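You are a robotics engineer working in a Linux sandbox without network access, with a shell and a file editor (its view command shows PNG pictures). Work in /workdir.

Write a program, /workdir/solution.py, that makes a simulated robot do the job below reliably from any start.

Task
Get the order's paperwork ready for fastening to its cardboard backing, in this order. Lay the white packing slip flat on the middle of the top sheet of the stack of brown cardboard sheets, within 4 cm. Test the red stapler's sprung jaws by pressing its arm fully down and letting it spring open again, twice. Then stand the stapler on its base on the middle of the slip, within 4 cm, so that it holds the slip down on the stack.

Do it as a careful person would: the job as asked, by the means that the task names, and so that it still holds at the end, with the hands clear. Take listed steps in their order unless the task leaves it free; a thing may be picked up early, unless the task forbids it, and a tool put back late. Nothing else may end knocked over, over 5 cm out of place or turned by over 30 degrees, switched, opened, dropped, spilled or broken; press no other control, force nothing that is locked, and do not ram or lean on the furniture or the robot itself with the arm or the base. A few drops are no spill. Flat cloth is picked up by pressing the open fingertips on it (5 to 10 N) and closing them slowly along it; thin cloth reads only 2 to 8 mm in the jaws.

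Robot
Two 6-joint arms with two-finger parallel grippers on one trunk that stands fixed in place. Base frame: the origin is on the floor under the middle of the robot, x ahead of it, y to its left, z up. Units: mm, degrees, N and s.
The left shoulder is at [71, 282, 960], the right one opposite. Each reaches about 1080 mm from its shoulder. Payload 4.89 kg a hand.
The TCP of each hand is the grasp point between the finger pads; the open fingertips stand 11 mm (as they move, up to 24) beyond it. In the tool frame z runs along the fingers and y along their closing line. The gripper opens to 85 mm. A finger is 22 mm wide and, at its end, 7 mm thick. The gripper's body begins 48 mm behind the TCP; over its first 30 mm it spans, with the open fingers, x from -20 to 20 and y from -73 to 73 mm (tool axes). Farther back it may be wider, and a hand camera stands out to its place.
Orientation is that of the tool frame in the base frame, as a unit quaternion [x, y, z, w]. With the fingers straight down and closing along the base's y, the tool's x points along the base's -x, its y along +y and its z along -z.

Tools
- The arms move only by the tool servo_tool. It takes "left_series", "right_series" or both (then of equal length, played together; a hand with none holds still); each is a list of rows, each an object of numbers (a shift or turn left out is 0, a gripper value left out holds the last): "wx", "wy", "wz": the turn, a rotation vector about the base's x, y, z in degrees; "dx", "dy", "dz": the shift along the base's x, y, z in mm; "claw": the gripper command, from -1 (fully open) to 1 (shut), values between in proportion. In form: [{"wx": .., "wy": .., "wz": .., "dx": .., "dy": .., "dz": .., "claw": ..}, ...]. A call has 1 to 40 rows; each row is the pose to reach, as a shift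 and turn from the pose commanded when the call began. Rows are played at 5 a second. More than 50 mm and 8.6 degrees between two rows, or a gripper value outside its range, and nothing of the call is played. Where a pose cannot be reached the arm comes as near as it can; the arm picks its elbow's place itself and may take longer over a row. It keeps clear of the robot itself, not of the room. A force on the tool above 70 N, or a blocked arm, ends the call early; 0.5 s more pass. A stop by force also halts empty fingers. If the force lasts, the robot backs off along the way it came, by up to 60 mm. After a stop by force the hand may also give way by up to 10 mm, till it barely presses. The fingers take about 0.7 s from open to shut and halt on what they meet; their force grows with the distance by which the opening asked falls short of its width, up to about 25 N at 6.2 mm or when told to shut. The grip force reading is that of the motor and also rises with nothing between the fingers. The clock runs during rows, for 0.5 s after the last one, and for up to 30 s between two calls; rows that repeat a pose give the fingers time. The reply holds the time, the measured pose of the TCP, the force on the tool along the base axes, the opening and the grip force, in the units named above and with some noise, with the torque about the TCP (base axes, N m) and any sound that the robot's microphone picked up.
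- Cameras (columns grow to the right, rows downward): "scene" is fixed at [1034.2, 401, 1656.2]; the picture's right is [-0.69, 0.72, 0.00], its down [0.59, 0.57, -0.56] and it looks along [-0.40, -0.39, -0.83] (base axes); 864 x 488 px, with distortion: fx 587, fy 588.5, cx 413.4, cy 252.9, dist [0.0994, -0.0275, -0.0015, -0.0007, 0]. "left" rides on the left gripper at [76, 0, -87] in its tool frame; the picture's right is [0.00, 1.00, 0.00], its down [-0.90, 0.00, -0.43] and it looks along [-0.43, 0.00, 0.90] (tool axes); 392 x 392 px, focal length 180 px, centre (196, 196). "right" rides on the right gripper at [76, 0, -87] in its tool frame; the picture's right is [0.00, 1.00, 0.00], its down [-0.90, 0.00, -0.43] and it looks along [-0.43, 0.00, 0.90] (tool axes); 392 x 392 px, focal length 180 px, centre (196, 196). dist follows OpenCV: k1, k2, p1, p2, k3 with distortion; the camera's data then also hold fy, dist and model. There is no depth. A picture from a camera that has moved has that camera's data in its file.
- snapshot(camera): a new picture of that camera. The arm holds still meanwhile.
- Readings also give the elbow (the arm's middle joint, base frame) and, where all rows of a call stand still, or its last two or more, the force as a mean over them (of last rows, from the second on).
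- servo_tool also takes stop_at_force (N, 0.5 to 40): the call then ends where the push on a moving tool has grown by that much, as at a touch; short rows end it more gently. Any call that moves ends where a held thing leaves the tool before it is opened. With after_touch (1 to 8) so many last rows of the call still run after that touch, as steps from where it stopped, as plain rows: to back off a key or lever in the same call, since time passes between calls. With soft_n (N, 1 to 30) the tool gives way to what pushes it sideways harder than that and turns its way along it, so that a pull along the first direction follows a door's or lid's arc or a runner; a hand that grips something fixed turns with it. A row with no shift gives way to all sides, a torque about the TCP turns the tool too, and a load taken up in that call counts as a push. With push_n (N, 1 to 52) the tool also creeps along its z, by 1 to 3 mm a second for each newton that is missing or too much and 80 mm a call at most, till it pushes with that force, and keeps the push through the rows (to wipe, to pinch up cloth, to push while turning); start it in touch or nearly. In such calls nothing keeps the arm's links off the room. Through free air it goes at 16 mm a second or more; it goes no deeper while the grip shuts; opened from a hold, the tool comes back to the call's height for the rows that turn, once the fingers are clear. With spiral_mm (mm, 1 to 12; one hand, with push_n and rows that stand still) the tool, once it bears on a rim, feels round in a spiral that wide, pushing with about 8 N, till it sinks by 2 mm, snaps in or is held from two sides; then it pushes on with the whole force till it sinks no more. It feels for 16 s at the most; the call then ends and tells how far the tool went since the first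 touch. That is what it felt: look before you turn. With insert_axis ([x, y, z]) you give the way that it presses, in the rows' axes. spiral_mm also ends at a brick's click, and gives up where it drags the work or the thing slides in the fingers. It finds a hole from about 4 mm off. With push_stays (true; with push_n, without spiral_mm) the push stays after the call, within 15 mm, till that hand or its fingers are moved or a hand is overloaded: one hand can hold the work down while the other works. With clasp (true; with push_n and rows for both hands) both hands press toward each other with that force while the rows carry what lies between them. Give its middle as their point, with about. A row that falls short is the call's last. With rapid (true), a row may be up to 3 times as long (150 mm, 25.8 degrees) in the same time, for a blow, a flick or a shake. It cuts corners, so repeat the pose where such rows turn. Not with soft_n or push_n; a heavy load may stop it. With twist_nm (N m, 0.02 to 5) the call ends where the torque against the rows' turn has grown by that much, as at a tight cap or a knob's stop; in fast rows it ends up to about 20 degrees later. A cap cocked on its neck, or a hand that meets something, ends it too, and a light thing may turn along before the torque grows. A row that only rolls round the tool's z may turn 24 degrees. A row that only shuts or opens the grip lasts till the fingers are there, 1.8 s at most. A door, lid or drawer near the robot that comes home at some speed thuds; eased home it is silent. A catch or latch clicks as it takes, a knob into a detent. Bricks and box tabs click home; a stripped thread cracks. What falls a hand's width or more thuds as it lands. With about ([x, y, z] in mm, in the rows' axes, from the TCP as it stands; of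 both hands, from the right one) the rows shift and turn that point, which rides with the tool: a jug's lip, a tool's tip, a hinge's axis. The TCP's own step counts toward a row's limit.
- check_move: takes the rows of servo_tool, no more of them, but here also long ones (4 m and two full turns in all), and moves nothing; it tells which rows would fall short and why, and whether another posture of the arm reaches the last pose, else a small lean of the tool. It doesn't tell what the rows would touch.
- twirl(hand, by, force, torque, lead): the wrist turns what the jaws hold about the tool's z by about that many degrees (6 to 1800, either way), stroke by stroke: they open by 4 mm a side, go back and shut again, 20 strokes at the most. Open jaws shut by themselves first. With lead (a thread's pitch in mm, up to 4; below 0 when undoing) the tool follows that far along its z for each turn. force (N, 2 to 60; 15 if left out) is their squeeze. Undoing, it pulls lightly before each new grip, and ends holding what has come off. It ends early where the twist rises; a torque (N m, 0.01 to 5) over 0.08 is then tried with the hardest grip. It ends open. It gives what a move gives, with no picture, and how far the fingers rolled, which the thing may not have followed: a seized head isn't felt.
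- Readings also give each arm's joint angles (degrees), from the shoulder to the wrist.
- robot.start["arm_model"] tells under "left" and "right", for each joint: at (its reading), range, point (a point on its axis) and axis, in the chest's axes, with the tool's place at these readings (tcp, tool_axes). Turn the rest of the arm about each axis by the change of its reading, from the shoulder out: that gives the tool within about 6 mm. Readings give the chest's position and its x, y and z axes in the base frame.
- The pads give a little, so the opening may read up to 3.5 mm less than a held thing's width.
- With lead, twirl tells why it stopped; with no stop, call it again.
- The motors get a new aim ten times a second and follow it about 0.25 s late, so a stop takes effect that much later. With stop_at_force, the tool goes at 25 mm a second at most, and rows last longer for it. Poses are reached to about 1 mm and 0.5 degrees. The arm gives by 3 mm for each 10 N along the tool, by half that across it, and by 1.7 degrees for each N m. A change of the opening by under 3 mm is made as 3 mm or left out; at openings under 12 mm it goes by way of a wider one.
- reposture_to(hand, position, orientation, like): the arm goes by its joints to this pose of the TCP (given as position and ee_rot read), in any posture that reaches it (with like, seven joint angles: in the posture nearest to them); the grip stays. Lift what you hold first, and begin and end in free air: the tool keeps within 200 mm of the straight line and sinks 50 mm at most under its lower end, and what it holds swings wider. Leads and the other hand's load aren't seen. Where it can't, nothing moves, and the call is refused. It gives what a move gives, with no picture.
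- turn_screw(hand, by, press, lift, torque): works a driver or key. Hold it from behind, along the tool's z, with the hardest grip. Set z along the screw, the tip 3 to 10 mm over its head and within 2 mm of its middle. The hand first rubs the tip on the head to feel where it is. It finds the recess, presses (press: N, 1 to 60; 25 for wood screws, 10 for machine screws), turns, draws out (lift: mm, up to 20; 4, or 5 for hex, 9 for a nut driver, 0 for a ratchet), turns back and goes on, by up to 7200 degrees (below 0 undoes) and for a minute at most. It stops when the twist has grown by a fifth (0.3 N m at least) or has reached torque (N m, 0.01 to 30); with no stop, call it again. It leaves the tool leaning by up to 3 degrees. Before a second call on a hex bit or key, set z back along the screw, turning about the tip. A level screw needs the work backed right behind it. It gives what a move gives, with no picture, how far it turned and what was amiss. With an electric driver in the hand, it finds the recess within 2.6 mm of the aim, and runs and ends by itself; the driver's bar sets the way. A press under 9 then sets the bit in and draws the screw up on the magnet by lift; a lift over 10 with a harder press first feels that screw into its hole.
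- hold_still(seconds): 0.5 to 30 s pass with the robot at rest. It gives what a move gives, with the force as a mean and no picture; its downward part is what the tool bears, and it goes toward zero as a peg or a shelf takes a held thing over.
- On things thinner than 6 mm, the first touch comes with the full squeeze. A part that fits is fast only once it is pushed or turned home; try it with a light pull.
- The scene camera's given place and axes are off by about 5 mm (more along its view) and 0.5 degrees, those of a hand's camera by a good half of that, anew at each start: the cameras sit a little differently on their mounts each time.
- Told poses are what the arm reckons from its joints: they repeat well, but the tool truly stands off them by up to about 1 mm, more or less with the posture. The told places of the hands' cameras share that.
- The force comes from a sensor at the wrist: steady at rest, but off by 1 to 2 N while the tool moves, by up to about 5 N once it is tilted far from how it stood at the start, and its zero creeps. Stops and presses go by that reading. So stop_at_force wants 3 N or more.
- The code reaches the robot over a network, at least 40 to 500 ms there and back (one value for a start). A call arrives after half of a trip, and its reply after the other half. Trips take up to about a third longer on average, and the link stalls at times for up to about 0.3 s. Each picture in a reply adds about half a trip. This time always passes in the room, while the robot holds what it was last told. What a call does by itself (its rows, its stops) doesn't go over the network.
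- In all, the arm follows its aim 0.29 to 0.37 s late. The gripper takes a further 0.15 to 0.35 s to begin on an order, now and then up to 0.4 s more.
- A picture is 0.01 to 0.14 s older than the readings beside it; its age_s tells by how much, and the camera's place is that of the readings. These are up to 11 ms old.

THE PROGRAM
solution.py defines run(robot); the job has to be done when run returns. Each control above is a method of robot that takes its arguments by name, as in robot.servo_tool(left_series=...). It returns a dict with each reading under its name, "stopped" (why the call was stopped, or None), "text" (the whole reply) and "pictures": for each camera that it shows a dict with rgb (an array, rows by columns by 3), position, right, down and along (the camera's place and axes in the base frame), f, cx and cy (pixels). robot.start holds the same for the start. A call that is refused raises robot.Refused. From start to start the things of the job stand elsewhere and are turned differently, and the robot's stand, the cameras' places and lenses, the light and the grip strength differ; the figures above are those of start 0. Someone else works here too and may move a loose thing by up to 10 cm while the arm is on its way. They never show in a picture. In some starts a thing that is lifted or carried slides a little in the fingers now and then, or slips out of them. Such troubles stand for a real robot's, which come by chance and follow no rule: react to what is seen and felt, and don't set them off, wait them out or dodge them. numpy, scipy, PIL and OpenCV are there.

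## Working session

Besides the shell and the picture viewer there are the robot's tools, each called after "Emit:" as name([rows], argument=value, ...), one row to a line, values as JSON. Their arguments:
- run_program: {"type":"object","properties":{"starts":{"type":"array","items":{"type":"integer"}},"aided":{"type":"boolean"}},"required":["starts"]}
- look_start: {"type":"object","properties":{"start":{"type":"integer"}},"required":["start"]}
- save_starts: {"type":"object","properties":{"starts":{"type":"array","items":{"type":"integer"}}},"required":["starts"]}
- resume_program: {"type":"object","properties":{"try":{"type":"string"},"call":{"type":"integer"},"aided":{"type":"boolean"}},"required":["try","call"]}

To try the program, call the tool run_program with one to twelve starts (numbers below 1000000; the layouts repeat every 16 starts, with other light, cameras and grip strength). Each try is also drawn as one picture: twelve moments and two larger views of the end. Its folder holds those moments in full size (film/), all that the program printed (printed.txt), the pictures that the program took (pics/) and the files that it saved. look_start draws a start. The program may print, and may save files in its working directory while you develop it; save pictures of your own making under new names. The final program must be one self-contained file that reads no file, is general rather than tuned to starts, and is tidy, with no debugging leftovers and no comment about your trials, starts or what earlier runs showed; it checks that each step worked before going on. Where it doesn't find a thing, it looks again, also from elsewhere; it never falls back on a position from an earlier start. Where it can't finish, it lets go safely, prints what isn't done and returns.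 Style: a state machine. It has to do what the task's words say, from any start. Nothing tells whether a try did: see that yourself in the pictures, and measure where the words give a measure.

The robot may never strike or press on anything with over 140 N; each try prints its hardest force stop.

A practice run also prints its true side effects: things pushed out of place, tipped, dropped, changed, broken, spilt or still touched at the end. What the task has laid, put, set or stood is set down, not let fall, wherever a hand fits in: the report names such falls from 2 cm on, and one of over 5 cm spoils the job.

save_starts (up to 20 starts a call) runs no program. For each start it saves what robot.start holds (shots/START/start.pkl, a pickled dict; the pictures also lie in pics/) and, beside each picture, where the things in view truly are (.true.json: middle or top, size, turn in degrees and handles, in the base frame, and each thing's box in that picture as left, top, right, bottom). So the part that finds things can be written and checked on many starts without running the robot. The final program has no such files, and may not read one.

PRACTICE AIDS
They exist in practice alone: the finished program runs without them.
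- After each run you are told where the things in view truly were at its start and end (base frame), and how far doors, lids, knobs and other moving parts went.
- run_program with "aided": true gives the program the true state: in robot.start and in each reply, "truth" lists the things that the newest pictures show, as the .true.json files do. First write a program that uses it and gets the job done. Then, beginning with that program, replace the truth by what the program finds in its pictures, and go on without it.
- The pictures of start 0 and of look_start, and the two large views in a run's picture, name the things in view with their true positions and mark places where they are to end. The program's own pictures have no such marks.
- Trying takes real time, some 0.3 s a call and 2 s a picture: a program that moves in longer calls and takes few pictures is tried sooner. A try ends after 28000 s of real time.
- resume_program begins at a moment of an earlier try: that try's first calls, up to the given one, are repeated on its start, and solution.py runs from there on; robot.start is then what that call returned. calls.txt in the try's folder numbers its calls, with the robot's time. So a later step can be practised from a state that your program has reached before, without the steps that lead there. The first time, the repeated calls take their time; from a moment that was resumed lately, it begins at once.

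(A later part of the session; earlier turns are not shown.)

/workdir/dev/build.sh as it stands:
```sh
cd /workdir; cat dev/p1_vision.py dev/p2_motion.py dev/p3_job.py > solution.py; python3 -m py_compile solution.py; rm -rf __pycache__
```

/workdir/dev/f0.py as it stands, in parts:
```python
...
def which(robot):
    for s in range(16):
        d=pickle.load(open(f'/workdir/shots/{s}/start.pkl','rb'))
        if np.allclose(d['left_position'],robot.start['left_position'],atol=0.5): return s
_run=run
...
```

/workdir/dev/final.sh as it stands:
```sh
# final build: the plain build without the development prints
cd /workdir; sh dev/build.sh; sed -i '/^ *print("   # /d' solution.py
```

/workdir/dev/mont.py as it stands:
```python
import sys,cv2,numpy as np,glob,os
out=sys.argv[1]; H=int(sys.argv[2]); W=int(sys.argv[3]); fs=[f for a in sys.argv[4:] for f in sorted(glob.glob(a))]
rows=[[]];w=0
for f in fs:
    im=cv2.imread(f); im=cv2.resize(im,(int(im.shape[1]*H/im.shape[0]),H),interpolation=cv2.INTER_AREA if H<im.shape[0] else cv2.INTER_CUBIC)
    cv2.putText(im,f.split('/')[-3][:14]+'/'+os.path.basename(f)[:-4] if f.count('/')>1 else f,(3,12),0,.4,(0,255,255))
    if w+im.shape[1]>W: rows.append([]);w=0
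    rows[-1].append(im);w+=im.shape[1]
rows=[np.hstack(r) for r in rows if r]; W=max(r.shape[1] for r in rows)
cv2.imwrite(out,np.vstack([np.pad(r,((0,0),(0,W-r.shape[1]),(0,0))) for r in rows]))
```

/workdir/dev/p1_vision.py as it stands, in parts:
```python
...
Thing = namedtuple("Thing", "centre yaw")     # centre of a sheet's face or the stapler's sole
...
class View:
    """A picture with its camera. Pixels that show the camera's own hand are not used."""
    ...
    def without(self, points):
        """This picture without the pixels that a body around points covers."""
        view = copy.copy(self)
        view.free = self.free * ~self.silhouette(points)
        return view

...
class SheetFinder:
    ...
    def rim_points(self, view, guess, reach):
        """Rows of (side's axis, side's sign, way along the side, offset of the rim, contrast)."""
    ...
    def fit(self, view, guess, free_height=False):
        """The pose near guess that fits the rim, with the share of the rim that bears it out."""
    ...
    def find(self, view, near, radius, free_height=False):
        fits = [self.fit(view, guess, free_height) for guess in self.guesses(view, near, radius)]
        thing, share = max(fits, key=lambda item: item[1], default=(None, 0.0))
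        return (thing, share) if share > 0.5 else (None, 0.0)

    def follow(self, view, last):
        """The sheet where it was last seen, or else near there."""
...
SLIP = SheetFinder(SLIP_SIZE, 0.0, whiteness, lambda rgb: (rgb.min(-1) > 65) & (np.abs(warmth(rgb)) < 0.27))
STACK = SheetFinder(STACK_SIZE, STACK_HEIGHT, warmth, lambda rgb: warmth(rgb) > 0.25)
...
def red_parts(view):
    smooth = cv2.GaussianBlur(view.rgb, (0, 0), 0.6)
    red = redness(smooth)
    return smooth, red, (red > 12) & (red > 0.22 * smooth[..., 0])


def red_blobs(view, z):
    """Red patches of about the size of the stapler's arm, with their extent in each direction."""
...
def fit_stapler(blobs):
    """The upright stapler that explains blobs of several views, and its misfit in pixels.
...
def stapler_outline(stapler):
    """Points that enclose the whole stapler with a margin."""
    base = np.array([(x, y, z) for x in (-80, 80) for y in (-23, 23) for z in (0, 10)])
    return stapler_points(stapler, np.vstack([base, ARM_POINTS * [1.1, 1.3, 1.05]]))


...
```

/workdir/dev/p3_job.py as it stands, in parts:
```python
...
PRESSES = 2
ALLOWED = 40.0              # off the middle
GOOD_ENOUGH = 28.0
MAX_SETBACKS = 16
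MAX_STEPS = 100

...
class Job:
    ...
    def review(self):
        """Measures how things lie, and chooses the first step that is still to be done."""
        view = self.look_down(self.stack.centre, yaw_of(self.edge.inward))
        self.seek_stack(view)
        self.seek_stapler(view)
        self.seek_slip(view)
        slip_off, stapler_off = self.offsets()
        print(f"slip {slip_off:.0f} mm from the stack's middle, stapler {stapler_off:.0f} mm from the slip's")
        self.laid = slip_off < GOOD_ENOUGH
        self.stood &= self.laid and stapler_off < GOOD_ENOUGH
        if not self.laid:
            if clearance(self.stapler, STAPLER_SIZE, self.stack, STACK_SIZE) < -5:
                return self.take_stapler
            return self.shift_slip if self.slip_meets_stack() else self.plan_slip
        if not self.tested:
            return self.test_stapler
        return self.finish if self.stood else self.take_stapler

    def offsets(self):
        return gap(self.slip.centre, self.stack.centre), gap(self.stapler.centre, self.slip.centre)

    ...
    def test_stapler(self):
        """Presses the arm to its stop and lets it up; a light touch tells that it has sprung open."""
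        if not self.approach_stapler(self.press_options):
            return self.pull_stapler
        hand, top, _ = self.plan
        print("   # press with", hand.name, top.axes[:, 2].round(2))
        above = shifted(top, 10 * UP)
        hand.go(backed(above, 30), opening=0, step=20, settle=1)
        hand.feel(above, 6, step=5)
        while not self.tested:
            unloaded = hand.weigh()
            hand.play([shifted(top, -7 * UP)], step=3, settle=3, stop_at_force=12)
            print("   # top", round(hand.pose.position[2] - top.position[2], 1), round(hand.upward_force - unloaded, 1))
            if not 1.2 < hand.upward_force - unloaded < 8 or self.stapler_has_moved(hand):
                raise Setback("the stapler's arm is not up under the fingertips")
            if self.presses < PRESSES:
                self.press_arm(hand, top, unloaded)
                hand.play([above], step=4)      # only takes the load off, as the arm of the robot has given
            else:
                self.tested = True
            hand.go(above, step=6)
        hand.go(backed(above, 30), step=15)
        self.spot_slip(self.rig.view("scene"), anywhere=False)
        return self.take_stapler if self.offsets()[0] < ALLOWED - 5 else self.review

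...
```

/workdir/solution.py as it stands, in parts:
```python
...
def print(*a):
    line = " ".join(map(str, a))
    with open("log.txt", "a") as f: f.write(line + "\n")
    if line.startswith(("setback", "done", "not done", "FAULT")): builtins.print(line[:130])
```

```bash
cd /workdir; for s in 40 42; do echo == $s; grep "# stapler\|take_stapler\|setback\|test_stapler\|# top" runs/026_start$s/log.txt | cut -c1-130 | head -16; done; ls runs/026_start40/pics | grep png | tr '\n' ' '; grep -n -A8 "12[0-9]\.[0-9] s" runs/026_start40/calls.txt | head -14
```

```text
== 40
   # stapler scene [ 948.6 -104.8  752.4] [ 950.1 -106.7  756.6] -173.0 misfit 0.57 size 114 whole 1.0
   # stapler scene [940.7 -87.8 750. ] [940.9 -88.  750.5] -172.9 misfit 0.31 size 114 whole 1.0
  78.1 s  test_stapler
   # stapler right [945.2 -94.  741.6] [940.4 -94.3 750.5] -172.7 misfit 1.03 size 104 whole 1.0
   # top -5.9 2.4
   # top -5.9 2.3
   # top -6.2 2.8
 122.5 s  take_stapler
   # stapler right [946.6 -94.1 741.8] [941.8 -94.8 750.5] -172.9 misfit 1.01 size 103 whole 1.0
setback: the stapler is not between the fingers
   # stapler right [ 874.2 -114.3  747.2] [ 871.8 -112.2  750.5] -176.5 misfit 0.86 size 111 whole 0.75
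 133.2 s  take_stapler
   # stapler right [ 881.  -120.6  741.9] [ 876.1 -120.5  750.5] -175.7 misfit 1.05 size 102 whole 1.0
   # stapler right [793.1 144.2 750.4] [789.3 140.1 760.5] -135.9 misfit 1.11 size 81 whole 1.0
   # stapler scene [784.9 151.7 749.3] [791.4 142.7 760.5] -135.5 misfit 1.23 size 79 whole 1.0
== 42
   # stapler scene [853.2  -8.6 747.9] [853.2  -8.6 748. ] 30.9 misfit 0.37 size 87 whole 1.0
   # stapler left [850.    1.4 748.4] [848.7   1.7 749.9] 30.7 misfit 0.34 size 93 whole 1.0
 100.0 s  test_stapler
   # stapler right [852.5  -4.9 749.4] [852.1  -5.  749.9] 31.1 misfit 0.45 size 116 whole 1.0
   # top -6.0 3.1
   # top -5.7 2.9
   # top -5.9 2.5
 146.6 s  take_stapler
   # stapler right [851.1  -5.8 750.9] [851.4  -5.7 749.9] 31.1 misfit 0.36 size 123 whole 1.0
setback: the stapler is not between the fingers
   # stapler right [9.131e+02 1.000e-01 7.517e+02] [ 9.152e+02 -2.000e-01  7.499e+02] 35.1 misfit 0.36 size 84 whole 1.0
 157.2 s  take_stapler
   # stapler right [9.150e+02 1.000e-01 7.496e+02] [ 9.148e+02 -1.000e-01  7.499e+02] 35.2 misfit 0.47 size 115 whole 1.0
   # stapler right [714.9 135.3 760.1] [715.  135.4 759.9] 44.0 misfit 0.24 size 92 whole 1.0
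   # stapler scene [718.8 140.4 756.7] [720.6 140.4 759.9] 43.7 misfit 0.62 size 79 whole 1.0
000_left.png 000_right.png 000_scene.png 001_scene.png 002_scene.png 008_left.png 011_left.png 019_left.png 024_left.png 031_left.png 036_left.png 043_left.png 048_left.png 058_scene.png 072_left.png 073_scene.png 079_right.png 085_right.png 095_right.png 105_right.png 108_scene.png 111_right.png 118_right.png 121_right.png 125_right.png 127_right.png 129_right.png 132_right.png 134_right.png 136_right.png 145_right.png 149_scene.png 88:88 121.1 s servo_tool
89:89 122.5 s servo_tool
90:90 122.5 s snapshot
91:91 122.7 s check_move
92:92 124.5 s servo_tool
93:93 124.5 s snapshot
94:94 125.9 s servo_tool
95:95 128.5 s servo_tool
96-96 130.6 s servo_tool
97-97 130.6 s check_move
98-98 133.2 s servo_tool
99-99 133.2 s snapshot
100-100 133.5 s check_move
101-101 136.6 s servo_tool
```

```bash
cd /workdir; python3 - <<'E'
import cv2,numpy as np,sys
exec(open('dev/p1_vision.py').read())
ims=[]
for f in ['079_right','095_right','145_right']:
    im=cv2.imread(f'runs/026_start40/pics/{f}.png')
    class V: rgb=im[...,::-1].astype(np.float32)
    m=red_parts(V)[2]
    o=im.copy(); c=cv2.findContours(m.astype(np.uint8),cv2.RETR_LIST,cv2.CHAIN_APPROX_NONE)[0]; cv2.drawContours(o,c,-1,(0,255,0),1)
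    ims.append(np.vstack([im[100:],o[100:]]))
cv2.imwrite('/tmp/m.png',np.hstack(ims))
E
```

```text
(no output)
```

View /tmp/m.png

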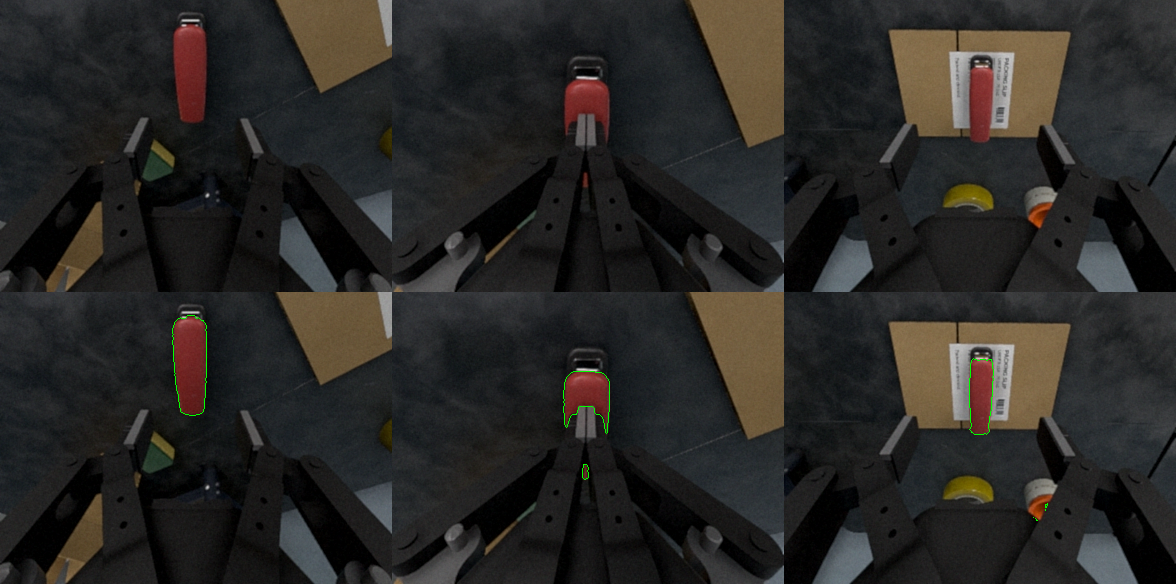

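```bash
cd /workdir; python3 - <<'E'
p='dev/p3_job.py'; s=open(p).read()
def rep(a,b):
    global s
    assert s.count(a)==1,a
    s=s.replace(a,b)
rep('''ALLOWED = 40.0              # off the middle
GOOD_ENOUGH = 28.0
''','''ALLOWED = 40.0              # off the middle
GOOD_ENOUGH = 26.0          # off the middle, for a thing that has just been put down
STILL_GOOD = 34.0           # off the middle, when it is measured again
''')
rep("self.laid = slip_off < GOOD_ENOUGH","self.laid = slip_off < (STILL_GOOD if self.laid else GOOD_ENOUGH)")
rep("self.offsets()[0] < ALLOWED - 5 else","self.offsets()[0] < STILL_GOOD else")
open(p,'w').write(s)
E
sh dev/final.sh; python3 -m py_compile solution.py && echo ok; rm -rf __pycache__; python3 -m pyflakes solution.py 2>&1 | head; awk 'length>120{print FILENAME": "FNR": "length}' solution.py; wc -l solution.py; grep -n "print(\|open(\|pickle\|truth" solution.py | cut -c1-170
python3 - <<'E'
import ast,re
src=open('/workdir/solution.py').read(); t=ast.parse(src)
# unused locals, names and attributes
for f in ast.walk(t):
    if isinstance(f,ast.FunctionDef):
        st={n.id for n in ast.walk(f) if isinstance(n,ast.Name) and isinstance(n.ctx,ast.Store)}|{a.arg for a in f.args.args}
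        ld={n.id for n in ast.walk(f) if isinstance(n,ast.Name) and isinstance(n.ctx,ast.Load)}
        u=st-ld-{'_','self'}
        if u: print('unused in',f.name,u)
        if len(re.findall(r'\b'+f.name+r'\b',src))<2: print('unused function',f.name)
for n in t.body:
    if isinstance(n,ast.Assign):
        for x in n.targets:
            if isinstance(x,ast.Name) and len(re.findall(r'\b'+x.id+r'\b',src))<2: print('unused const',x.id)
at_s={n.attr for n in ast.walk(t) if isinstance(n,ast.Attribute) and isinstance(n.ctx,ast.Store)}
at_l={n.attr for n in ast.walk(t) if isinstance(n,ast.Attribute) and isinstance(n.ctx,ast.Load)}
print('attrs never read',at_s-at_l)
E
```

```text
ok
python3.13: No module named pyflakes
1386 solution.py
189:    def without_print(self, rgb, step):
197:        image, middle = self.without_print(rgb, step), len(rgb) // 2
219:        image, coloured = self.without_print(rgb, 1.0), self.has_colour(rgb)
699:            print(f"{self.rig.readings['time']:6.1f} s  {state.__name__}")
703:                print("setback:", setback)
900:        print(f"slip {slip_off:.0f} mm from the stack's middle, stapler {stapler_off:.0f} mm from the slip's")
926:        print("done: the slip lies on the stack, and the tested stapler stands on it")
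1274:        print(f"the stapler's arm went down by {travel:.0f} mm to its stop")
1367:                print("setback:", setback)
1379:            print("setback:", setback)
1382:        print("not done:", ", ".join(step for step, done in steps.items() if not done) or "the last check")
attrs never read set()
```

```bash
cd /workdir; cp solution.py dev/final_v1.py; md5sum solution.py
```

```text
c5520faeea532e77551a88980b5f582f  solution.py
```

Emit:
run_program(starts=[100,101,102,103,104,105,106,107,108,109,110,111])

```text
start 100: the program ran to its end; ended at 210 s after 135 calls; force stops 0; side effects: none; picture: runs/027_start100/film.png
truly, at the start (base frame, mm): packing slip middle [438.0, 127.0, 750.0], turned 45.0 degrees; cardboard sheet middle [750.0, 99.0, 757.0], turned -45.0 degrees; stapler arm middle [932.0, -118.0, 791.0], turned to -0.0 degrees (shut 0.0, open 9.0); stapler middle [933.0, -117.0, 766.0], turned -100.0 degrees; cardboard sheet middle [750.0, 99.0, 752.0], turned -45.0 degrees
truly, at the end (base frame, mm): packing slip middle [751.0, 99.0, 760.0], turned 45.0 degrees; cardboard sheet middle [750.0, 99.0, 757.0], turned -45.0 degrees; stapler arm middle [755.0, 100.0, 801.0], turned to -0.0 degrees (shut 0.0, open 9.0); stapler middle [756.0, 101.0, 776.0], turned -135.0 degrees
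truly, parts that move: stapler arm turns from 0 (shut) to 9 (open) degrees: -0 at the start, -0 to 9 on the way, -0 at the end; tape dispenser guard turns from 10 (shut) to 80 (open) degrees: 0 at the start, 0 to 0 on the way, 0 at the end; tape dispenser roller turns from 0 (shut) to 360 (open) degrees: -0 at the start, -0 to -0 on the way, -0 at the end
   0.0 s  survey
  12.8 s  plan_slip
  12.8 s  slide_slip
  39.0 s  take_slip
  54.7 s  lay_slip
  80.4 s  review
slip 5 mm from the stack's middle, stapler 289 mm from the slip's
  85.3 s  test_stapler
the stapler's arm went down by 17 mm to its stop
the stapler's arm went down by 17 mm to its stop
 141.5 s  take_stapler
setback: the stapler is not between the fingers
 149.1 s  recover
 152.0 s  review
slip 5 mm from the stack's middle, stapler 342 mm from the slip's
 161.2 s  take_stapler
 180.4 s  carry_stapler
 200.9 s  review
slip 3 mm from the stack's middle, stapler 7 mm from the slip's
 203.3 s  finish
done: the slip lies on the stack, and the tested stapler stands on it

start 101: the program ran to its end; ended at 206 s after 127 calls; force stops 0; side effects: none; picture: runs/027_start101/film.png
truly, at the start (base frame, mm): packing slip middle [509.0, 198.0, 750.0], turned 45.0 degrees; cardboard sheet middle [820.0, 170.0, 757.0], turned -45.0 degrees; stapler arm middle [1032.0, -60.0, 791.0], turned to -0.0 degrees (shut 0.0, open 9.0); stapler middle [1030.0, -60.0, 766.0], turned 4.0 degrees
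truly, at the end (base frame, mm): packing slip middle [820.0, 176.0, 760.0], turned 44.0 degrees; cardboard sheet middle [820.0, 170.0, 757.0], turned -45.0 degrees; stapler arm middle [823.0, 176.0, 801.0], turned to -0.0 degrees (shut 0.0, open 9.0); stapler middle [822.0, 175.0, 776.0], turned 44.0 degrees
truly, parts that move: stapler arm turns from 0 (shut) to 9 (open) degrees: -0 at the start, -0 to 9 on the way, -0 at the end; tape dispenser guard turns from 10 (shut) to 80 (open) degrees: 0 at the start, 0 to 0 on the way, 0 at the end; order carton back flap turns from 0 (shut) to 125 (open) degrees: 104 at the start, 104 to 104 on the way, 104 at the end; order carton right flap turns from 0 (shut) to 125 (open) degrees: 110 at the start, 110 to 110 on the way, 110 at the end; tape dispenser roller turns from 0 (shut) to 360 (open) degrees: -0 at the start, -0 to -0 on the way, -0 at the end
   0.0 s  survey
  13.2 s  plan_slip
  13.2 s  slide_slip
  47.7 s  take_slip
  63.0 s  lay_slip
  89.5 s  review
slip 3 mm from the stack's middle, stapler 311 mm from the slip's
  94.4 s  test_stapler
the stapler's arm went down by 15 mm to its stop
the stapler's arm went down by 15 mm to its stop
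 151.1 s  take_stapler
setback: the stapler is not between the fingers
 158.8 s  recover
 161.7 s  review
slip 5 mm from the stack's middle, stapler 224 mm from the slip's
 165.3 s  take_stapler
 176.9 s  carry_stapler
 197.1 s  review
slip 7 mm from the stack's middle, stapler 4 mm from the slip's
 198.8 s  finish
done: the slip lies on the stack, and the tested stapler stands on it

start 102: the program ran to its end; ended at 204 s after 157 calls; force stops 0; side effects: none; picture: runs/027_start102/film.png
truly, at the start (base frame, mm): packing slip middle [438.0, 57.0, 750.0], turned 45.0 degrees; cardboard sheet middle [750.0, 28.0, 757.0], turned -45.0 degrees; stapler arm middle [935.0, -159.0, 791.0], turned to -0.0 degrees (shut 0.0, open 9.0); stapler middle [936.0, -161.0, 766.0], turned 100.0 degrees; cardboard sheet middle [750.0, 28.0, 752.0], turned -45.0 degrees; spent tape roll middle [851.0, 354.0, 769.0], turned 22.0 degrees
truly, at the end (base frame, mm): packing slip middle [754.0, 31.0, 760.0], turned 44.0 degrees; cardboard sheet middle [750.0, 28.0, 757.0], turned -45.0 degrees; stapler arm middle [757.0, 30.0, 801.0], turned to -0.0 degrees (shut 0.0, open 9.0); stapler middle [756.0, 29.0, 776.0], turned 44.0 degrees
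truly, parts that move: stapler arm turns from 0 (shut) to 9 (open) degrees: -0 at the start, -0 to 9 on the way, -0 at the end; tape dispenser guard turns from 10 (shut) to 80 (open) degrees: 0 at the start, 0 to 0 on the way, 0 at the end; tape dispenser roller turns from 0 (shut) to 360 (open) degrees: -0 at the start, -0 to -0 on the way, -0 at the end
   0.0 s  survey
  10.7 s  plan_slip
  10.7 s  slide_slip
  77.9 s  take_slip
  92.1 s  lay_slip
 115.1 s  review
slip 6 mm from the stack's middle, stapler 261 mm from the slip's
 119.7 s  test_stapler
the stapler's arm went down by 13 mm to its stop
the stapler's arm went down by 13 mm to its stop
 167.7 s  take_stapler
 177.9 s  carry_stapler
 196.9 s  review
slip 7 mm from the stack's middle, stapler 4 mm from the slip's
 198.3 s  finish
done: the slip lies on the stack, and the tested stapler stands on it

start 103: the program ran to its end; ended at 182 s after 118 calls; force stops 0; side effects: none; picture: runs/027_start103/film.png
truly, at the start (base frame, mm): packing slip middle [474.0, 163.0, 750.0], turned 45.0 degrees; cardboard sheet middle [785.0, 134.0, 757.0], turned -45.0 degrees; stapler arm middle [953.0, -68.0, 791.0], turned to -0.0 degrees (shut 0.0, open 9.0); stapler middle [952.0, -67.0, 766.0], turned -47.0 degrees; cardboard sheet middle [785.0, 134.0, 752.0], turned -45.0 degrees; spent tape roll middle [886.0, 460.0, 769.0], turned 22.0 degrees
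truly, at the end (base frame, mm): packing slip middle [786.0, 139.0, 760.0], turned 45.0 degrees; cardboard sheet middle [785.0, 134.0, 757.0], turned -45.0 degrees; stapler arm middle [780.0, 132.0, 801.0], turned to -0.0 degrees (shut 0.0, open 9.0); stapler middle [781.0, 133.0, 776.0], turned -134.0 degrees
truly, parts that move: stapler arm turns from 0 (shut) to 9 (open) degrees: -0 at the start, -0 to 9 on the way, -0 at the end; tape dispenser guard turns from 10 (shut) to 80 (open) degrees: 0 at the start, 0 to 0 on the way, 0 at the end; order carton back flap turns from 0 (shut) to 125 (open) degrees: 104 at the start, 104 to 104 on the way, 104 at the end; tape dispenser roller turns from 0 (shut) to 360 (open) degrees: -0 at the start, -0 to -0 on the way, -0 at the end
   0.0 s  survey
  11.5 s  plan_slip
  11.5 s  slide_slip
  42.9 s  take_slip
  57.3 s  lay_slip
  81.7 s  review
slip 6 mm from the stack's middle, stapler 261 mm from the slip's
  86.4 s  test_stapler
the stapler's arm went down by 16 mm to its stop
the stapler's arm went down by 16 mm to its stop
 129.6 s  take_stapler
 139.2 s  carry_stapler
 159.3 s  review
slip 6 mm from the stack's middle, stapler 7 mm from the slip's
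 165.9 s  finish
setback: something has moved
 170.8 s  recover
 170.8 s  review
slip 6 mm from the stack's middle, stapler 7 mm from the slip's
 176.5 s  finish
done: the slip lies on the stack, and the tested stapler stands on it

start 104: the program ran to its end; ended at 210 s after 154 calls; force stops 0; side effects: none; picture: runs/027_start104/film.png
truly, at the start (base frame, mm): packing slip middle [474.0, 163.0, 750.0], turned 45.0 degrees; cardboard sheet middle [785.0, 135.0, 757.0], turned -45.0 degrees; stapler arm middle [943.0, -93.0, 791.0], turned to -0.0 degrees (shut 0.0, open 9.0); stapler middle [942.0, -93.0, 766.0], turned 7.0 degrees; cardboard sheet middle [785.0, 135.0, 752.0], turned -45.0 degrees; spent tape roll middle [886.0, 461.0, 769.0], turned 23.0 degrees
truly, at the end (base frame, mm): packing slip middle [783.0, 134.0, 760.0], turned 45.0 degrees; cardboard sheet middle [785.0, 135.0, 757.0], turned -45.0 degrees; stapler arm middle [789.0, 144.0, 801.0], turned to -0.0 degrees (shut 0.0, open 9.0); stapler middle [788.0, 143.0, 776.0], turned 45.0 degrees
truly, parts that move: stapler arm turns from 0 (shut) to 9 (open) degrees: -0 at the start, -0 to 9 on the way, -0 at the end; tape dispenser guard turns from 10 (shut) to 80 (open) degrees: 0 at the start, 0 to 0 on the way, 0 at the end; order carton back flap turns from 0 (shut) to 125 (open) degrees: 104 at the start, 104 to 104 on the way, 104 at the end; order carton right flap turns from 0 (shut) to 125 (open) degrees: 110 at the start, 110 to 110 on the way, 110 at the end; tape dispenser roller turns from 0 (shut) to 360 (open) degrees: -0 at the start, -0 to -0 on the way, -0 at the end
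   0.0 s  survey
   9.9 s  plan_slip
   9.9 s  slide_slip
  28.9 s  take_slip
setback: the slip is not between the fingers
  45.0 s  recover
  47.0 s  review
slip 322 mm from the stack's middle, stapler 510 mm from the slip's
  51.5 s  plan_slip
  51.5 s  slide_slip
  88.0 s  take_slip
 101.8 s  lay_slip
 124.0 s  review
slip 1 mm from the stack's middle, stapler 273 mm from the slip's
 128.4 s  test_stapler
the stapler's arm went down by 16 mm to its stop
the stapler's arm went down by 17 mm to its stop
 176.3 s  take_stapler
 185.2 s  carry_stapler
 202.8 s  review
slip 1 mm from the stack's middle, stapler 7 mm from the slip's
 204.8 s  finish
done: the slip lies on the stack, and the tested stapler stands on it

start 105: the program ran to its end; ended at 212 s after 173 calls; force stops 0; side effects: none; picture: runs/027_start105/film.png
truly, at the start (base frame, mm): packing slip middle [403.0, 92.0, 750.0], turned 45.0 degrees; cardboard sheet middle [714.0, 64.0, 757.0], turned -45.0 degrees; stapler arm middle [886.0, -142.0, 791.0], turned to -0.0 degrees (shut 0.0, open 9.0); stapler middle [887.0, -142.0, 766.0], turned -170.0 degrees; cardboard sheet middle [714.0, 64.0, 752.0], turned -45.0 degrees; spent tape roll middle [815.0, 390.0, 769.0], turned 23.0 degrees; tape dispenser guard middle [810.0, 446.0, 776.0], turned to 0.0 degrees (shut 10.0, open 80.0); tape dispenser middle [846.0, 422.0, 775.0], turned -45.0 degrees
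truly, at the end (base frame, mm): packing slip middle [719.0, 68.0, 760.0], turned 44.0 degrees; cardboard sheet middle [714.0, 64.0, 757.0], turned -45.0 degrees; stapler arm middle [720.0, 61.0, 801.0], turned to -0.0 degrees (shut 0.0, open 9.0); stapler middle [721.0, 62.0, 776.0], turned -137.0 degrees
truly, parts that move: stapler arm turns from 0 (shut) to 9 (open) degrees: -0 at the start, -0 to 9 on the way, -0 at the end; tape dispenser guard turns from 10 (shut) to 80 (open) degrees: 0 at the start, 0 to 0 on the way, 0 at the end; order carton back flap turns from 0 (shut) to 125 (open) degrees: 104 at the start, 104 to 104 on the way, 104 at the end; order carton right flap turns from 0 (shut) to 125 (open) degrees: 110 at the start, 110 to 110 on the way, 110 at the end; order carton left flap turns from 0 (shut) to 125 (open) degrees: 97 at the start, 97 to 97 on the way, 97 at the end; tape dispenser roller turns from 0 (shut) to 360 (open) degrees: -0 at the start, -0 to -0 on the way, -0 at the end
   0.0 s  survey
  10.9 s  plan_slip
  10.9 s  slide_slip
  78.4 s  take_slip
  92.7 s  lay_slip
 113.5 s  review
slip 8 mm from the stack's middle, stapler 272 mm from the slip's
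 118.0 s  test_stapler
the stapler's arm went down by 15 mm to its stop
the stapler's arm went down by 15 mm to its stop
 164.4 s  take_stapler
setback: the stapler is not between the fingers
 170.8 s  recover
 173.1 s  review
slip 7 mm from the stack's middle, stapler 328 mm from the slip's
 175.8 s  take_stapler
 186.8 s  carry_stapler
 205.1 s  review
slip 8 mm from the stack's middle, stapler 5 mm from the slip's
 206.7 s  finish
done: the slip lies on the stack, and the tested stapler stands on it

start 106: the program ran to its end; ended at 201 s after 153 calls; force stops 0; side effects: none; picture: runs/027_start106/film.png
truly, at the start (base frame, mm): packing slip middle [403.0, 163.0, 750.0], turned 45.0 degrees; cardboard sheet middle [714.0, 135.0, 757.0], turned -45.0 degrees; stapler arm middle [853.0, -6.0, 791.0], turned to -0.0 degrees (shut 0.0, open 9.0); stapler middle [854.0, -5.0, 766.0], turned -149.0 degrees; cardboard sheet middle [714.0, 135.0, 752.0], turned -45.0 degrees; spent tape roll middle [815.0, 460.0, 769.0], turned 23.0 degrees; tape dispenser guard middle [810.0, 517.0, 776.0], turned to 0.0 degrees (shut 10.0, open 80.0); tape dispenser middle [846.0, 493.0, 775.0], turned -45.0 degrees; tape dispenser roller middle [880.0, 519.0, 775.0], turned to -0.0 degrees (shut 0.0, open 360.0)
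truly, at the end (base frame, mm): packing slip middle [713.0, 141.0, 760.0], turned 45.0 degrees; cardboard sheet middle [714.0, 135.0, 757.0], turned -45.0 degrees; stapler arm middle [709.0, 142.0, 801.0], turned to -0.0 degrees (shut 0.0, open 9.0); stapler middle [710.0, 143.0, 776.0], turned -135.0 degrees
truly, parts that move: stapler arm turns from 0 (shut) to 9 (open) degrees: -0 at the start, -0 to 9 on the way, -0 at the end; tape dispenser guard turns from 10 (shut) to 80 (open) degrees: 0 at the start, 0 to 0 on the way, 0 at the end; tape dispenser roller turns from 0 (shut) to 360 (open) degrees: -0 at the start, -0 to -0 on the way, -0 at the end
   0.0 s  survey
  11.6 s  plan_slip
  11.6 s  slide_slip
  73.3 s  take_slip
  87.4 s  lay_slip
 111.9 s  review
slip 8 mm from the stack's middle, stapler 203 mm from the slip's
 116.6 s  test_stapler
the stapler's arm went down by 14 mm to its stop
the stapler's arm went down by 14 mm to its stop
 164.8 s  take_stapler
 173.9 s  carry_stapler
 192.9 s  review
slip 8 mm from the stack's middle, stapler 5 mm from the slip's
 195.0 s  finish
done: the slip lies on the stack, and the tested stapler stands on it

start 107: the program ran to its end; ended at 208 s after 157 calls; force stops 0; side effects: none; picture: runs/027_start107/film.png
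truly, at the start (base frame, mm): packing slip middle [438.0, 57.0, 750.0], turned 45.0 degrees; cardboard sheet middle [750.0, 29.0, 757.0], turned -45.0 degrees; stapler arm middle [917.0, -173.0, 791.0], turned to -0.0 degrees (shut 0.0, open 9.0); stapler middle [917.0, -174.0, 766.0], turned 104.0 degrees; cardboard sheet middle [750.0, 29.0, 752.0], turned -45.0 degrees
truly, at the end (base frame, mm): packing slip middle [752.0, 26.0, 760.0], turned 44.0 degrees; cardboard sheet middle [750.0, 28.0, 757.0], turned -45.0 degrees; stapler arm middle [758.0, 26.0, 801.0], turned to -0.0 degrees (shut 0.0, open 9.0); stapler middle [757.0, 25.0, 776.0], turned 44.0 degrees
truly, parts that move: stapler arm turns from 0 (shut) to 9 (open) degrees: -0 at the start, -0 to 9 on the way, -0 at the end; tape dispenser guard turns from 10 (shut) to 80 (open) degrees: 0 at the start, 0 to 0 on the way, 0 at the end; tape dispenser roller turns from 0 (shut) to 360 (open) degrees: -0 at the start, -0 to -0 on the way, -0 at the end
   0.0 s  survey
  11.4 s  plan_slip
  11.4 s  slide_slip
  81.7 s  take_slip
  96.6 s  lay_slip
 119.4 s  review
slip 3 mm from the stack's middle, stapler 266 mm from the slip's
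 124.1 s  test_stapler
the stapler's arm went down by 13 mm to its stop
the stapler's arm went down by 13 mm to its stop
 171.4 s  take_stapler
 180.6 s  carry_stapler
 201.0 s  review
slip 3 mm from the stack's middle, stapler 3 mm from the slip's
 202.5 s  finish
done: the slip lies on the stack, and the tested stapler stands on it

start 108: the program ran to its end; ended at 179 s after 155 calls; force stops 0; side effects: none; picture: runs/027_start108/film.png
truly, at the start (base frame, mm): packing slip middle [438.0, 127.0, 750.0], turned 45.0 degrees; cardboard sheet middle [750.0, 99.0, 757.0], turned -45.0 degrees; stapler arm middle [943.0, -67.0, 791.0], turned to -0.0 degrees (shut 0.0, open 9.0); stapler middle [944.0, -67.0, 766.0], turned 164.0 degrees; cardboard sheet middle [750.0, 99.0, 752.0], turned -45.0 degrees; spent tape roll middle [851.0, 425.0, 769.0], turned 22.0 degrees; tape dispenser guard middle [845.0, 481.0, 776.0], turned to 0.0 degrees (shut 10.0, open 80.0); tape dispenser middle [882.0, 458.0, 775.0], turned -45.0 degrees
truly, at the end (base frame, mm): packing slip middle [747.0, 97.0, 760.0], turned 44.0 degrees; cardboard sheet middle [750.0, 99.0, 757.0], turned -45.0 degrees; stapler arm middle [747.0, 101.0, 801.0], turned to -0.0 degrees (shut 0.0, open 9.0); stapler middle [748.0, 102.0, 776.0], turned -136.0 degrees
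truly, parts that move: stapler arm turns from 0 (shut) to 9 (open) degrees: -0 at the start, -0 to 9 on the way, -0 at the end; tape dispenser guard turns from 10 (shut) to 80 (open) degrees: 0 at the start, 0 to 0 on the way, 0 at the end; order carton back flap turns from 0 (shut) to 125 (open) degrees: 104 at the start, 104 to 104 on the way, 104 at the end; order carton right flap turns from 0 (shut) to 125 (open) degrees: 110 at the start, 110 to 110 on the way, 110 at the end; order carton left flap turns from 0 (shut) to 125 (open) degrees: 97 at the start, 97 to 97 on the way, 97 at the end; tape dispenser roller turns from 0 (shut) to 360 (open) degrees: -0 at the start, -0 to -0 on the way, -0 at the end
   0.0 s  survey
   9.9 s  plan_slip
   9.9 s  slide_slip
  52.9 s  take_slip
  52.9 s  plan_slip
  52.9 s  slide_slip
  65.2 s  take_slip
  78.2 s  lay_slip
  98.7 s  review
slip 2 mm from the stack's middle, stapler 252 mm from the slip's
 103.1 s  test_stapler
the stapler's arm went down by 15 mm to its stop
the stapler's arm went down by 15 mm to its stop
 148.4 s  take_stapler
 156.4 s  carry_stapler
 172.6 s  review
slip 3 mm from the stack's middle, stapler 6 mm from the slip's
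 173.9 s  finish
done: the slip lies on the stack, and the tested stapler stands on it

start 109: the program ran to its end; ended at 174 s after 143 calls; force stops 0; side effects: none; picture: runs/027_start109/film.png
truly, at the start (base frame, mm): packing slip middle [438.0, 57.0, 750.0], turned 45.0 degrees; cardboard sheet middle [750.0, 28.0, 757.0], turned -45.0 degrees; stapler arm middle [1002.0, -179.0, 791.0], turned to -0.0 degrees (shut 0.0, open 9.0); stapler middle [1003.0, -178.0, 766.0], turned -119.0 degrees; cardboard sheet middle [750.0, 28.0, 752.0], turned -45.0 degrees; spent tape roll middle [851.0, 354.0, 769.0], turned 22.0 degrees; tape dispenser guard middle [845.0, 410.0, 776.0], turned to 0.0 degrees (shut 10.0, open 80.0); tape dispenser middle [882.0, 387.0, 775.0], turned -45.0 degrees; tape dispenser roller middle [916.0, 412.0, 775.0], turned to -0.0 degrees (shut 0.0, open 360.0)
truly, at the end (base frame, mm): packing slip middle [758.0, 36.0, 760.0], turned 46.0 degrees; cardboard sheet middle [750.0, 29.0, 757.0], turned -45.0 degrees; stapler arm middle [765.0, 33.0, 801.0], turned to -0.0 degrees (shut 0.0, open 9.0); stapler middle [766.0, 34.0, 776.0], turned -134.0 degrees
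truly, parts that move: stapler arm turns from 0 (shut) to 9 (open) degrees: -0 at the start, -0 to 9 on the way, -0 at the end; tape dispenser guard turns from 10 (shut) to 80 (open) degrees: 0 at the start, 0 to 0 on the way, 0 at the end; tape dispenser roller turns from 0 (shut) to 360 (open) degrees: -0 at the start, -0 to -0 on the way, -0 at the end
   0.0 s  survey
   9.8 s  plan_slip
   9.8 s  slide_slip
  56.7 s  take_slip
  70.3 s  lay_slip
  91.3 s  review
slip 11 mm from the stack's middle, stapler 339 mm from the slip's
  95.7 s  test_stapler
the stapler's arm went down by 16 mm to its stop
the stapler's arm went down by 16 mm to its stop
 142.2 s  take_stapler
 150.6 s  carry_stapler
 168.2 s  review
slip 13 mm from the stack's middle, stapler 9 mm from the slip's
 169.7 s  finish
done: the slip lies on the stack, and the tested stapler stands on it

start 110: the program ran to its end; ended at 253 s after 180 calls; force stops 0; side effects: none; picture: runs/027_start110/film.png
truly, at the start (base frame, mm): packing slip middle [368.0, 127.0, 750.0], turned 45.0 degrees; cardboard sheet middle [679.0, 99.0, 757.0], turned -45.0 degrees; stapler arm middle [931.0, -156.0, 791.0], turned to -0.0 degrees (shut 0.0, open 9.0); stapler middle [932.0, -155.0, 766.0], turned -146.0 degrees; cardboard sheet middle [679.0, 99.0, 752.0], turned -45.0 degrees; spent tape roll middle [780.0, 425.0, 769.0], turned 23.0 degrees
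truly, at the end (base frame, mm): packing slip middle [681.0, 102.0, 760.0], turned 45.0 degrees; cardboard sheet middle [679.0, 99.0, 757.0], turned -45.0 degrees; stapler arm middle [678.0, 100.0, 801.0], turned to -0.0 degrees (shut 0.0, open 9.0); stapler middle [679.0, 101.0, 776.0], turned -135.0 degrees
truly, parts that move: stapler arm turns from 0 (shut) to 9 (open) degrees: -0 at the start, -0 to 9 on the way, -0 at the end; tape dispenser guard turns from 10 (shut) to 80 (open) degrees: 0 at the start, 0 to 0 on the way, 0 at the end; order carton back flap turns from 0 (shut) to 125 (open) degrees: 104 at the start, 104 to 104 on the way, 104 at the end; order carton right flap turns from 0 (shut) to 125 (open) degrees: 110 at the start, 110 to 110 on the way, 110 at the end; order carton left flap turns from 0 (shut) to 125 (open) degrees: 97 at the start, 97 to 97 on the way, 97 at the end
   0.0 s  survey
  11.4 s  plan_slip
  11.4 s  slide_slip
 112.2 s  take_slip
 127.7 s  lay_slip
 152.4 s  review
slip 4 mm from the stack's middle, stapler 368 mm from the slip's
 157.3 s  test_stapler
the stapler's arm went down by 16 mm to its stop
the stapler's arm went down by 16 mm to its stop
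 211.1 s  take_stapler
 222.0 s  carry_stapler
 243.8 s  review
slip 3 mm from the stack's middle, stapler 2 mm from the slip's
 246.2 s  finish
done: the slip lies on the stack, and the tested stapler stands on it

start 111: the program ran to its end; ended at 281 s after 213 calls; force stops 0; side effects: none; picture: runs/027_start111/film.png
truly, at the start (base frame, mm): packing slip middle [368.0, 127.0, 750.0], turned 45.0 degrees; cardboard sheet middle [679.0, 99.0, 757.0], turned -45.0 degrees; stapler arm middle [882.0, -108.0, 791.0], turned to -0.0 degrees (shut 0.0, open 9.0); stapler middle [882.0, -109.0, 766.0], turned 93.0 degrees; spent tape roll middle [780.0, 425.0, 769.0], turned 23.0 degrees; tape dispenser middle [811.0, 458.0, 775.0], turned -45.0 degrees; tape dispenser guard middle [774.0, 481.0, 776.0], turned to 0.0 degrees (shut 10.0, open 80.0); cardboard sheet middle [679.0, 99.0, 752.0], turned -45.0 degrees; new tape roll middle [918.0, 303.0, 767.0], turned -37.0 degrees
truly, at the end (base frame, mm): packing slip middle [681.0, 106.0, 760.0], turned 43.0 degrees; cardboard sheet middle [679.0, 101.0, 757.0], turned -45.0 degrees; stapler arm middle [679.0, 111.0, 801.0], turned to -0.0 degrees (shut 0.0, open 9.0); stapler middle [678.0, 110.0, 776.0], turned 43.0 degrees
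truly, parts that move: stapler arm turns from 0 (shut) to 9 (open) degrees: -0 at the start, -0 to 9 on the way, -0 at the end; tape dispenser guard turns from 10 (shut) to 80 (open) degrees: 0 at the start, 0 to 0 on the way, 0 at the end; order carton back flap turns from 0 (shut) to 125 (open) degrees: 104 at the start, 104 to 104 on the way, 104 at the end; order carton left flap turns from 0 (shut) to 125 (open) degrees: 97 at the start, 97 to 97 on the way, 97 at the end; order carton right flap turns from 0 (shut) to 125 (open) degrees: 110 at the start, 110 to 110 on the way, 110 at the end
   0.0 s  survey
  11.3 s  plan_slip
  11.3 s  slide_slip
 101.5 s  take_slip
 116.5 s  lay_slip
 140.0 s  review
slip 14 mm from the stack's middle, stapler 294 mm from the slip's
 144.7 s  test_stapler
the stapler's arm went down by 14 mm to its stop
the stapler's arm went down by 14 mm to its stop
 192.2 s  take_stapler
setback: the stapler is not between the fingers
 199.7 s  recover
 202.3 s  review
slip 14 mm from the stack's middle, stapler 243 mm from the slip's
 205.5 s  take_stapler
 218.9 s  carry_stapler
setback: the right hand did not get where it should: stopped in row 1 (right hand): the held thing left the tool; the commanded pose is now the measured one
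 223.9 s  recover
 226.2 s  review
slip 14 mm from the stack's middle, stapler 201 mm from the slip's
 231.5 s  take_stapler
 249.6 s  carry_stapler
 270.8 s  review
slip 5 mm from the stack's middle, stapler 11 mm from the slip's
 275.9 s  finish
done: the slip lies on the stack, and the tested stapler stands on it
```

```bash
cd /workdir; ls runs/027_start103/pics | grep png | tail -9 | tr '\n' ' '; echo; ls runs/027_start104/pics | grep png | head -20| tr '\n' ' '; sed -n 22,42p runs/027_start104/calls.txt | tr '\n' ';'; cat runs/027_start103/pics/$(ls runs/027_start103/pics | grep scene.json | tail -1) | tr -d ' \n' | cut -c1-500
```

```text
113_left.png 115_left.png 117_left.png 120_left.png 122_left.png 132_left.png 135_scene.png 138_left.png 142_scene.png 
000_left.png 000_right.png 000_scene.png 001_scene.png 002_scene.png 008_left.png 011_left.png 019_left.png 024_left.png 031_left.png 036_left.png 037_scene.png 047_left.png 048_scene.png 052_left.png 057_left.png 058_scene.png 062_left.png 067_left.png 074_left.png 22 22.7 s servo_tool;23 26.5 s servo_tool;24 27.4 s servo_tool;25 27.6 s check_move;26 28.9 s servo_tool;27 29.0 s snapshot;28 29.3 s check_move;29 33.7 s servo_tool;30 35.7 s servo_tool;31 35.8 s snapshot;32 35.9 s snapshot;33 38.0 s servo_tool;34 40.0 s servo_tool;35 42.4 s servo_tool;36 45.0 s servo_tool;37 47.0 s servo_tool;38 47.1 s check_move;39 51.5 s servo_tool;40 51.5 s snapshot;41 51.9 s snapshot;42 52.1 s check_move;{"position":[1092.7,-549.5,1424.6],"right":[0.8149,0.5796,0.0],"down":[0.3677,-0.517,-0.773],"along":[-0.448,0.63,-0.6344],"f":572.1,"cx":413.4,"cy":252.9,"fy":573.6,"dist":[0.0994,-0.0275,-0.0015,-0.0007,0],"model":"radial","age_s":0.043}
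```

```bash
cd /workdir; python3 dev/mont.py /tmp/m.png 330 1500 runs/027_start103/pics/135_scene.png runs/027_start103/pics/142_scene.png runs/027_start104/pics/031_left.png runs/027_start104/pics/036_left.png runs/027_start104/pics/037_scene.png runs/027_start104/pics/048_scene.png
```

```text
(no output)
```

View /tmp/m.png

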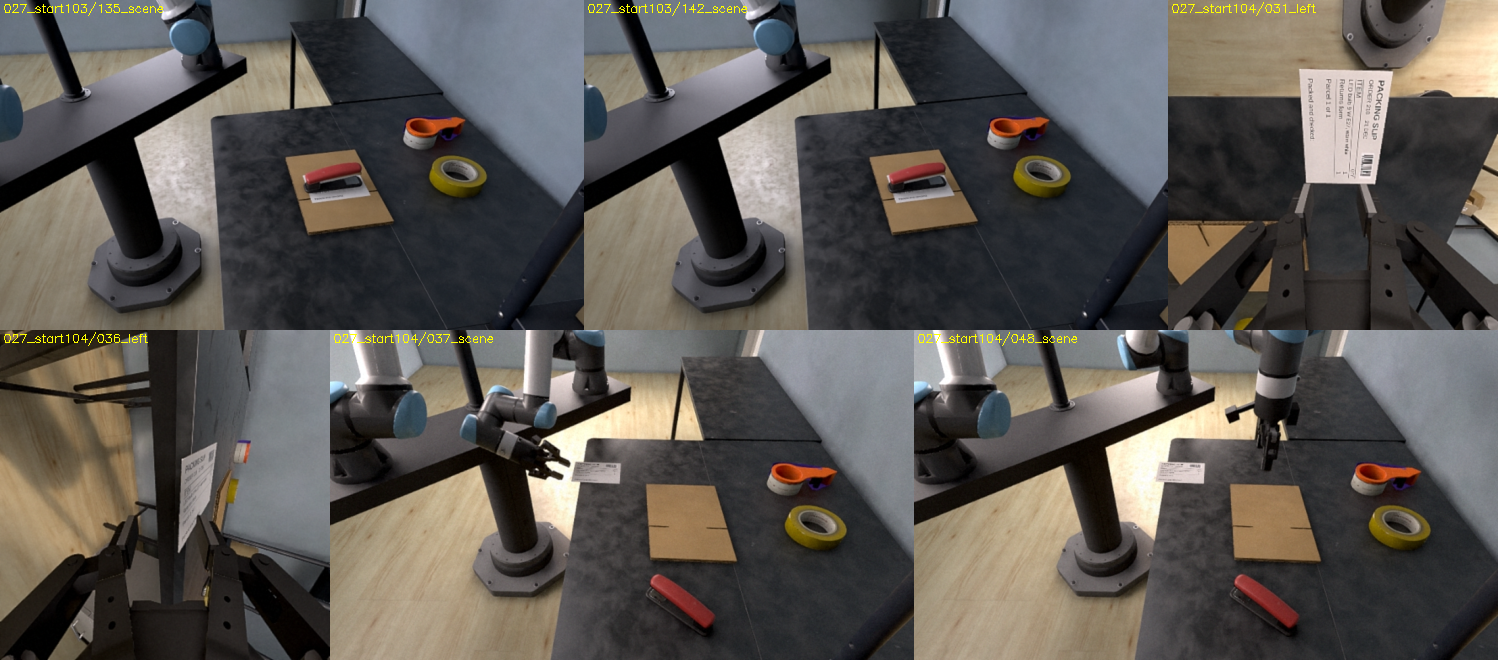

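```bash
cd /workdir; cat > dev/load.py <<'E'
import json,cv2,numpy as np
exec(open('/workdir/dev/p1_vision.py').read())
def load(path,opening=50):
    d=json.load(open(path+'.json')); cam=path.split('_')[-1]
    d['rgb']=cv2.imread(path+'.png')[...,::-1]
    r={'pictures':{cam:d}}
    if cam!='scene':
        R,D,A=(np.array(d[k]) for k in('right','down','along'))
        x=-.9*D-.43*A; z=-.43*D+.9*A; x/=np.linalg.norm(x); z/=np.linalg.norm(z)
        M=np.stack([x,R,z],1)
        r[cam+'_position']=np.array(d['position'])-M@[76,0,-87]; r[cam+'_ee_rot']=Rotation.from_matrix(M).as_quat(); r[cam+'_opening']=opening
    v=View(r,cam); v.reply=r
    return v
E
python3 - <<'E'
exec(open('/workdir/dev/load.py').read())
np.set_printoptions(suppress=True,precision=1)
P='runs/027_start104/pics/'
for f,o in (('024_left',38),('031_left',38),('036_left',50),('037_scene',0),('047_left',85),('048_scene',0),('052_left',85)):
    v=load(P+f,o); t,s=SLIP.find(v,np.array([450,120,750.]),300)
    print(f,t and (t.centre,round(t.yaw,1)),round(s,2),v.reply.get('left_position'))
v=load(P+'031_left',38); t,_=SLIP.find(v,np.array([450,120,750.]),300)
print('follow scene',SLIP.follow(load(P+'037_scene'),t))
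P='runs/027_start103/pics/'
st=Thing(np.array([781,133,760.]),46.); sl=Thing(np.array([786,139,760.]),45.); sk=Thing(np.array([785,134,760.]),-45.)
for f in('135_scene','142_scene'):
    v=load(P+f); sk2=STACK.follow(v,sk); v.position=v.position+sk.centre-sk2.centre
    b=red_blobs(v,760); print(f,[fit_stapler([x]) for x in b], sk2)
    w=v.without(stapler_outline(st)); print('  ',SLIP.fit(w,sl),SLIP.find(w,sl.centre,150),SLIP.find(w,np.array([680,0,755.]),560))
E
```

```text
024_left (array([474. , 165.5, 750. ]), np.float64(45.5)) 0.68 [488.3 179.2 771.7]
031_left (array([461.9, 103.9, 750. ]), np.float64(44.4)) 0.88 [489.4 112.6 859.5]
036_left (array([466.1, 101.7, 750. ]), np.float64(43.7)) 0.58 [377.9  21.9 756.3]
037_scene None 0.0 None
047_left None 0.0 [755.9 101.2 959. ]
048_scene None 0.0 None
052_left (array([462.1, 104. , 750. ]), np.float64(44.8)) 1.0 [496.1 129.6 859.2]
follow scene Thing(centre=array([450. , 106.5, 750. ]), yaw=np.float64(44.2214250170501))
135_scene [(Thing(centre=array([787.8, 131.8, 760. ]), yaw=np.float64(48.074063526744794)), 0.365094435437299)] Thing(centre=array([767.3, 144.8, 760. ]), yaw=np.float64(135.48249304087426))
   (Thing(centre=array([793.5, 136.1, 760. ]), yaw=np.float64(45.90981324963207)), np.float64(0.40611353711790393)) (None, 0.0) (Thing(centre=array([489.1, 510.3, 755. ]), yaw=np.float64(135.16495747208717)), np.float64(0.5764192139737991))
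142_scene [(Thing(centre=array([783.7, 127.2, 760.2]), yaw=np.float64(47.94774177734442)), 0.35813998119379126)] Thing(centre=array([771.6, 149.2, 760. ]), yaw=np.float64(135.55978303841854))
   (Thing(centre=array([789.2, 131.6, 760. ]), yaw=np.float64(45.93892865366182)), np.float64(0.40611353711790393)) (None, 0.0) (Thing(centre=array([484.9, 505.8, 755. ]), yaw=np.float64(135.1169929129617)), np.float64(0.5764192139737991))
```

```bash
cd /workdir; python3 - <<'E'
exec(open('/workdir/dev/load.py').read())
import time
np.set_printoptions(suppress=True,precision=1)
P='runs/027_start104/pics/'
v=load(P+'031_left',38)
g=Thing(np.array([457.6,80.8,750.]),45.)
print(SLIP.fit(v,g)); t=time.time(); print(SLIP.find(v,g.centre,150),time.time()-t)
r=SLIP.rim_points(v,SLIP.fit(v,g)[0],5); print(r[r[:,0]==0][:,1:].round(2).T)
E
```

```text
(Thing(centre=array([447.4,  89.8, 750. ]), yaw=np.float64(44.40306558815281)), np.float64(0.6157205240174672))
(Thing(centre=array([461.9, 103.9, 750. ]), yaw=np.float64(44.407995600670695)), np.float64(0.8777292576419214)) 0.10907149314880371
[[  1.    1.    1.    1.    1.    1.    1.    1.   -1.   -1.   -1.   -1.
   -1.   -1.   -1.   -1.   -1.   -1.   -1.   -1.   -1.   -1.   -1. ]
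 [-32.5 -26.5 -20.5 -14.5  -8.5  -2.5   3.5   9.5 -44.5 -38.5 -32.5 -26.5
  -20.5 -14.5  -8.5  -2.5   3.5   9.5  15.5  21.5  27.5  33.5  39.5]
 [  1.9   0.2   0.5   3.1   5.4   5.1   4.3  -4.5  -2.4  -0.7  -0.3  -1.
   -2.5   0.5  -5.5  -5.5  -5.5   2.2   2.7   1.8   0.4  -0.6  -1.5]
 [  0.    0.    0.    0.    0.    0.    0.    0.    0.    0.    0.    0.
    0.    0.    0.    0.    0.    0.    0.1   0.3   0.5   0.7   0.7]]
```

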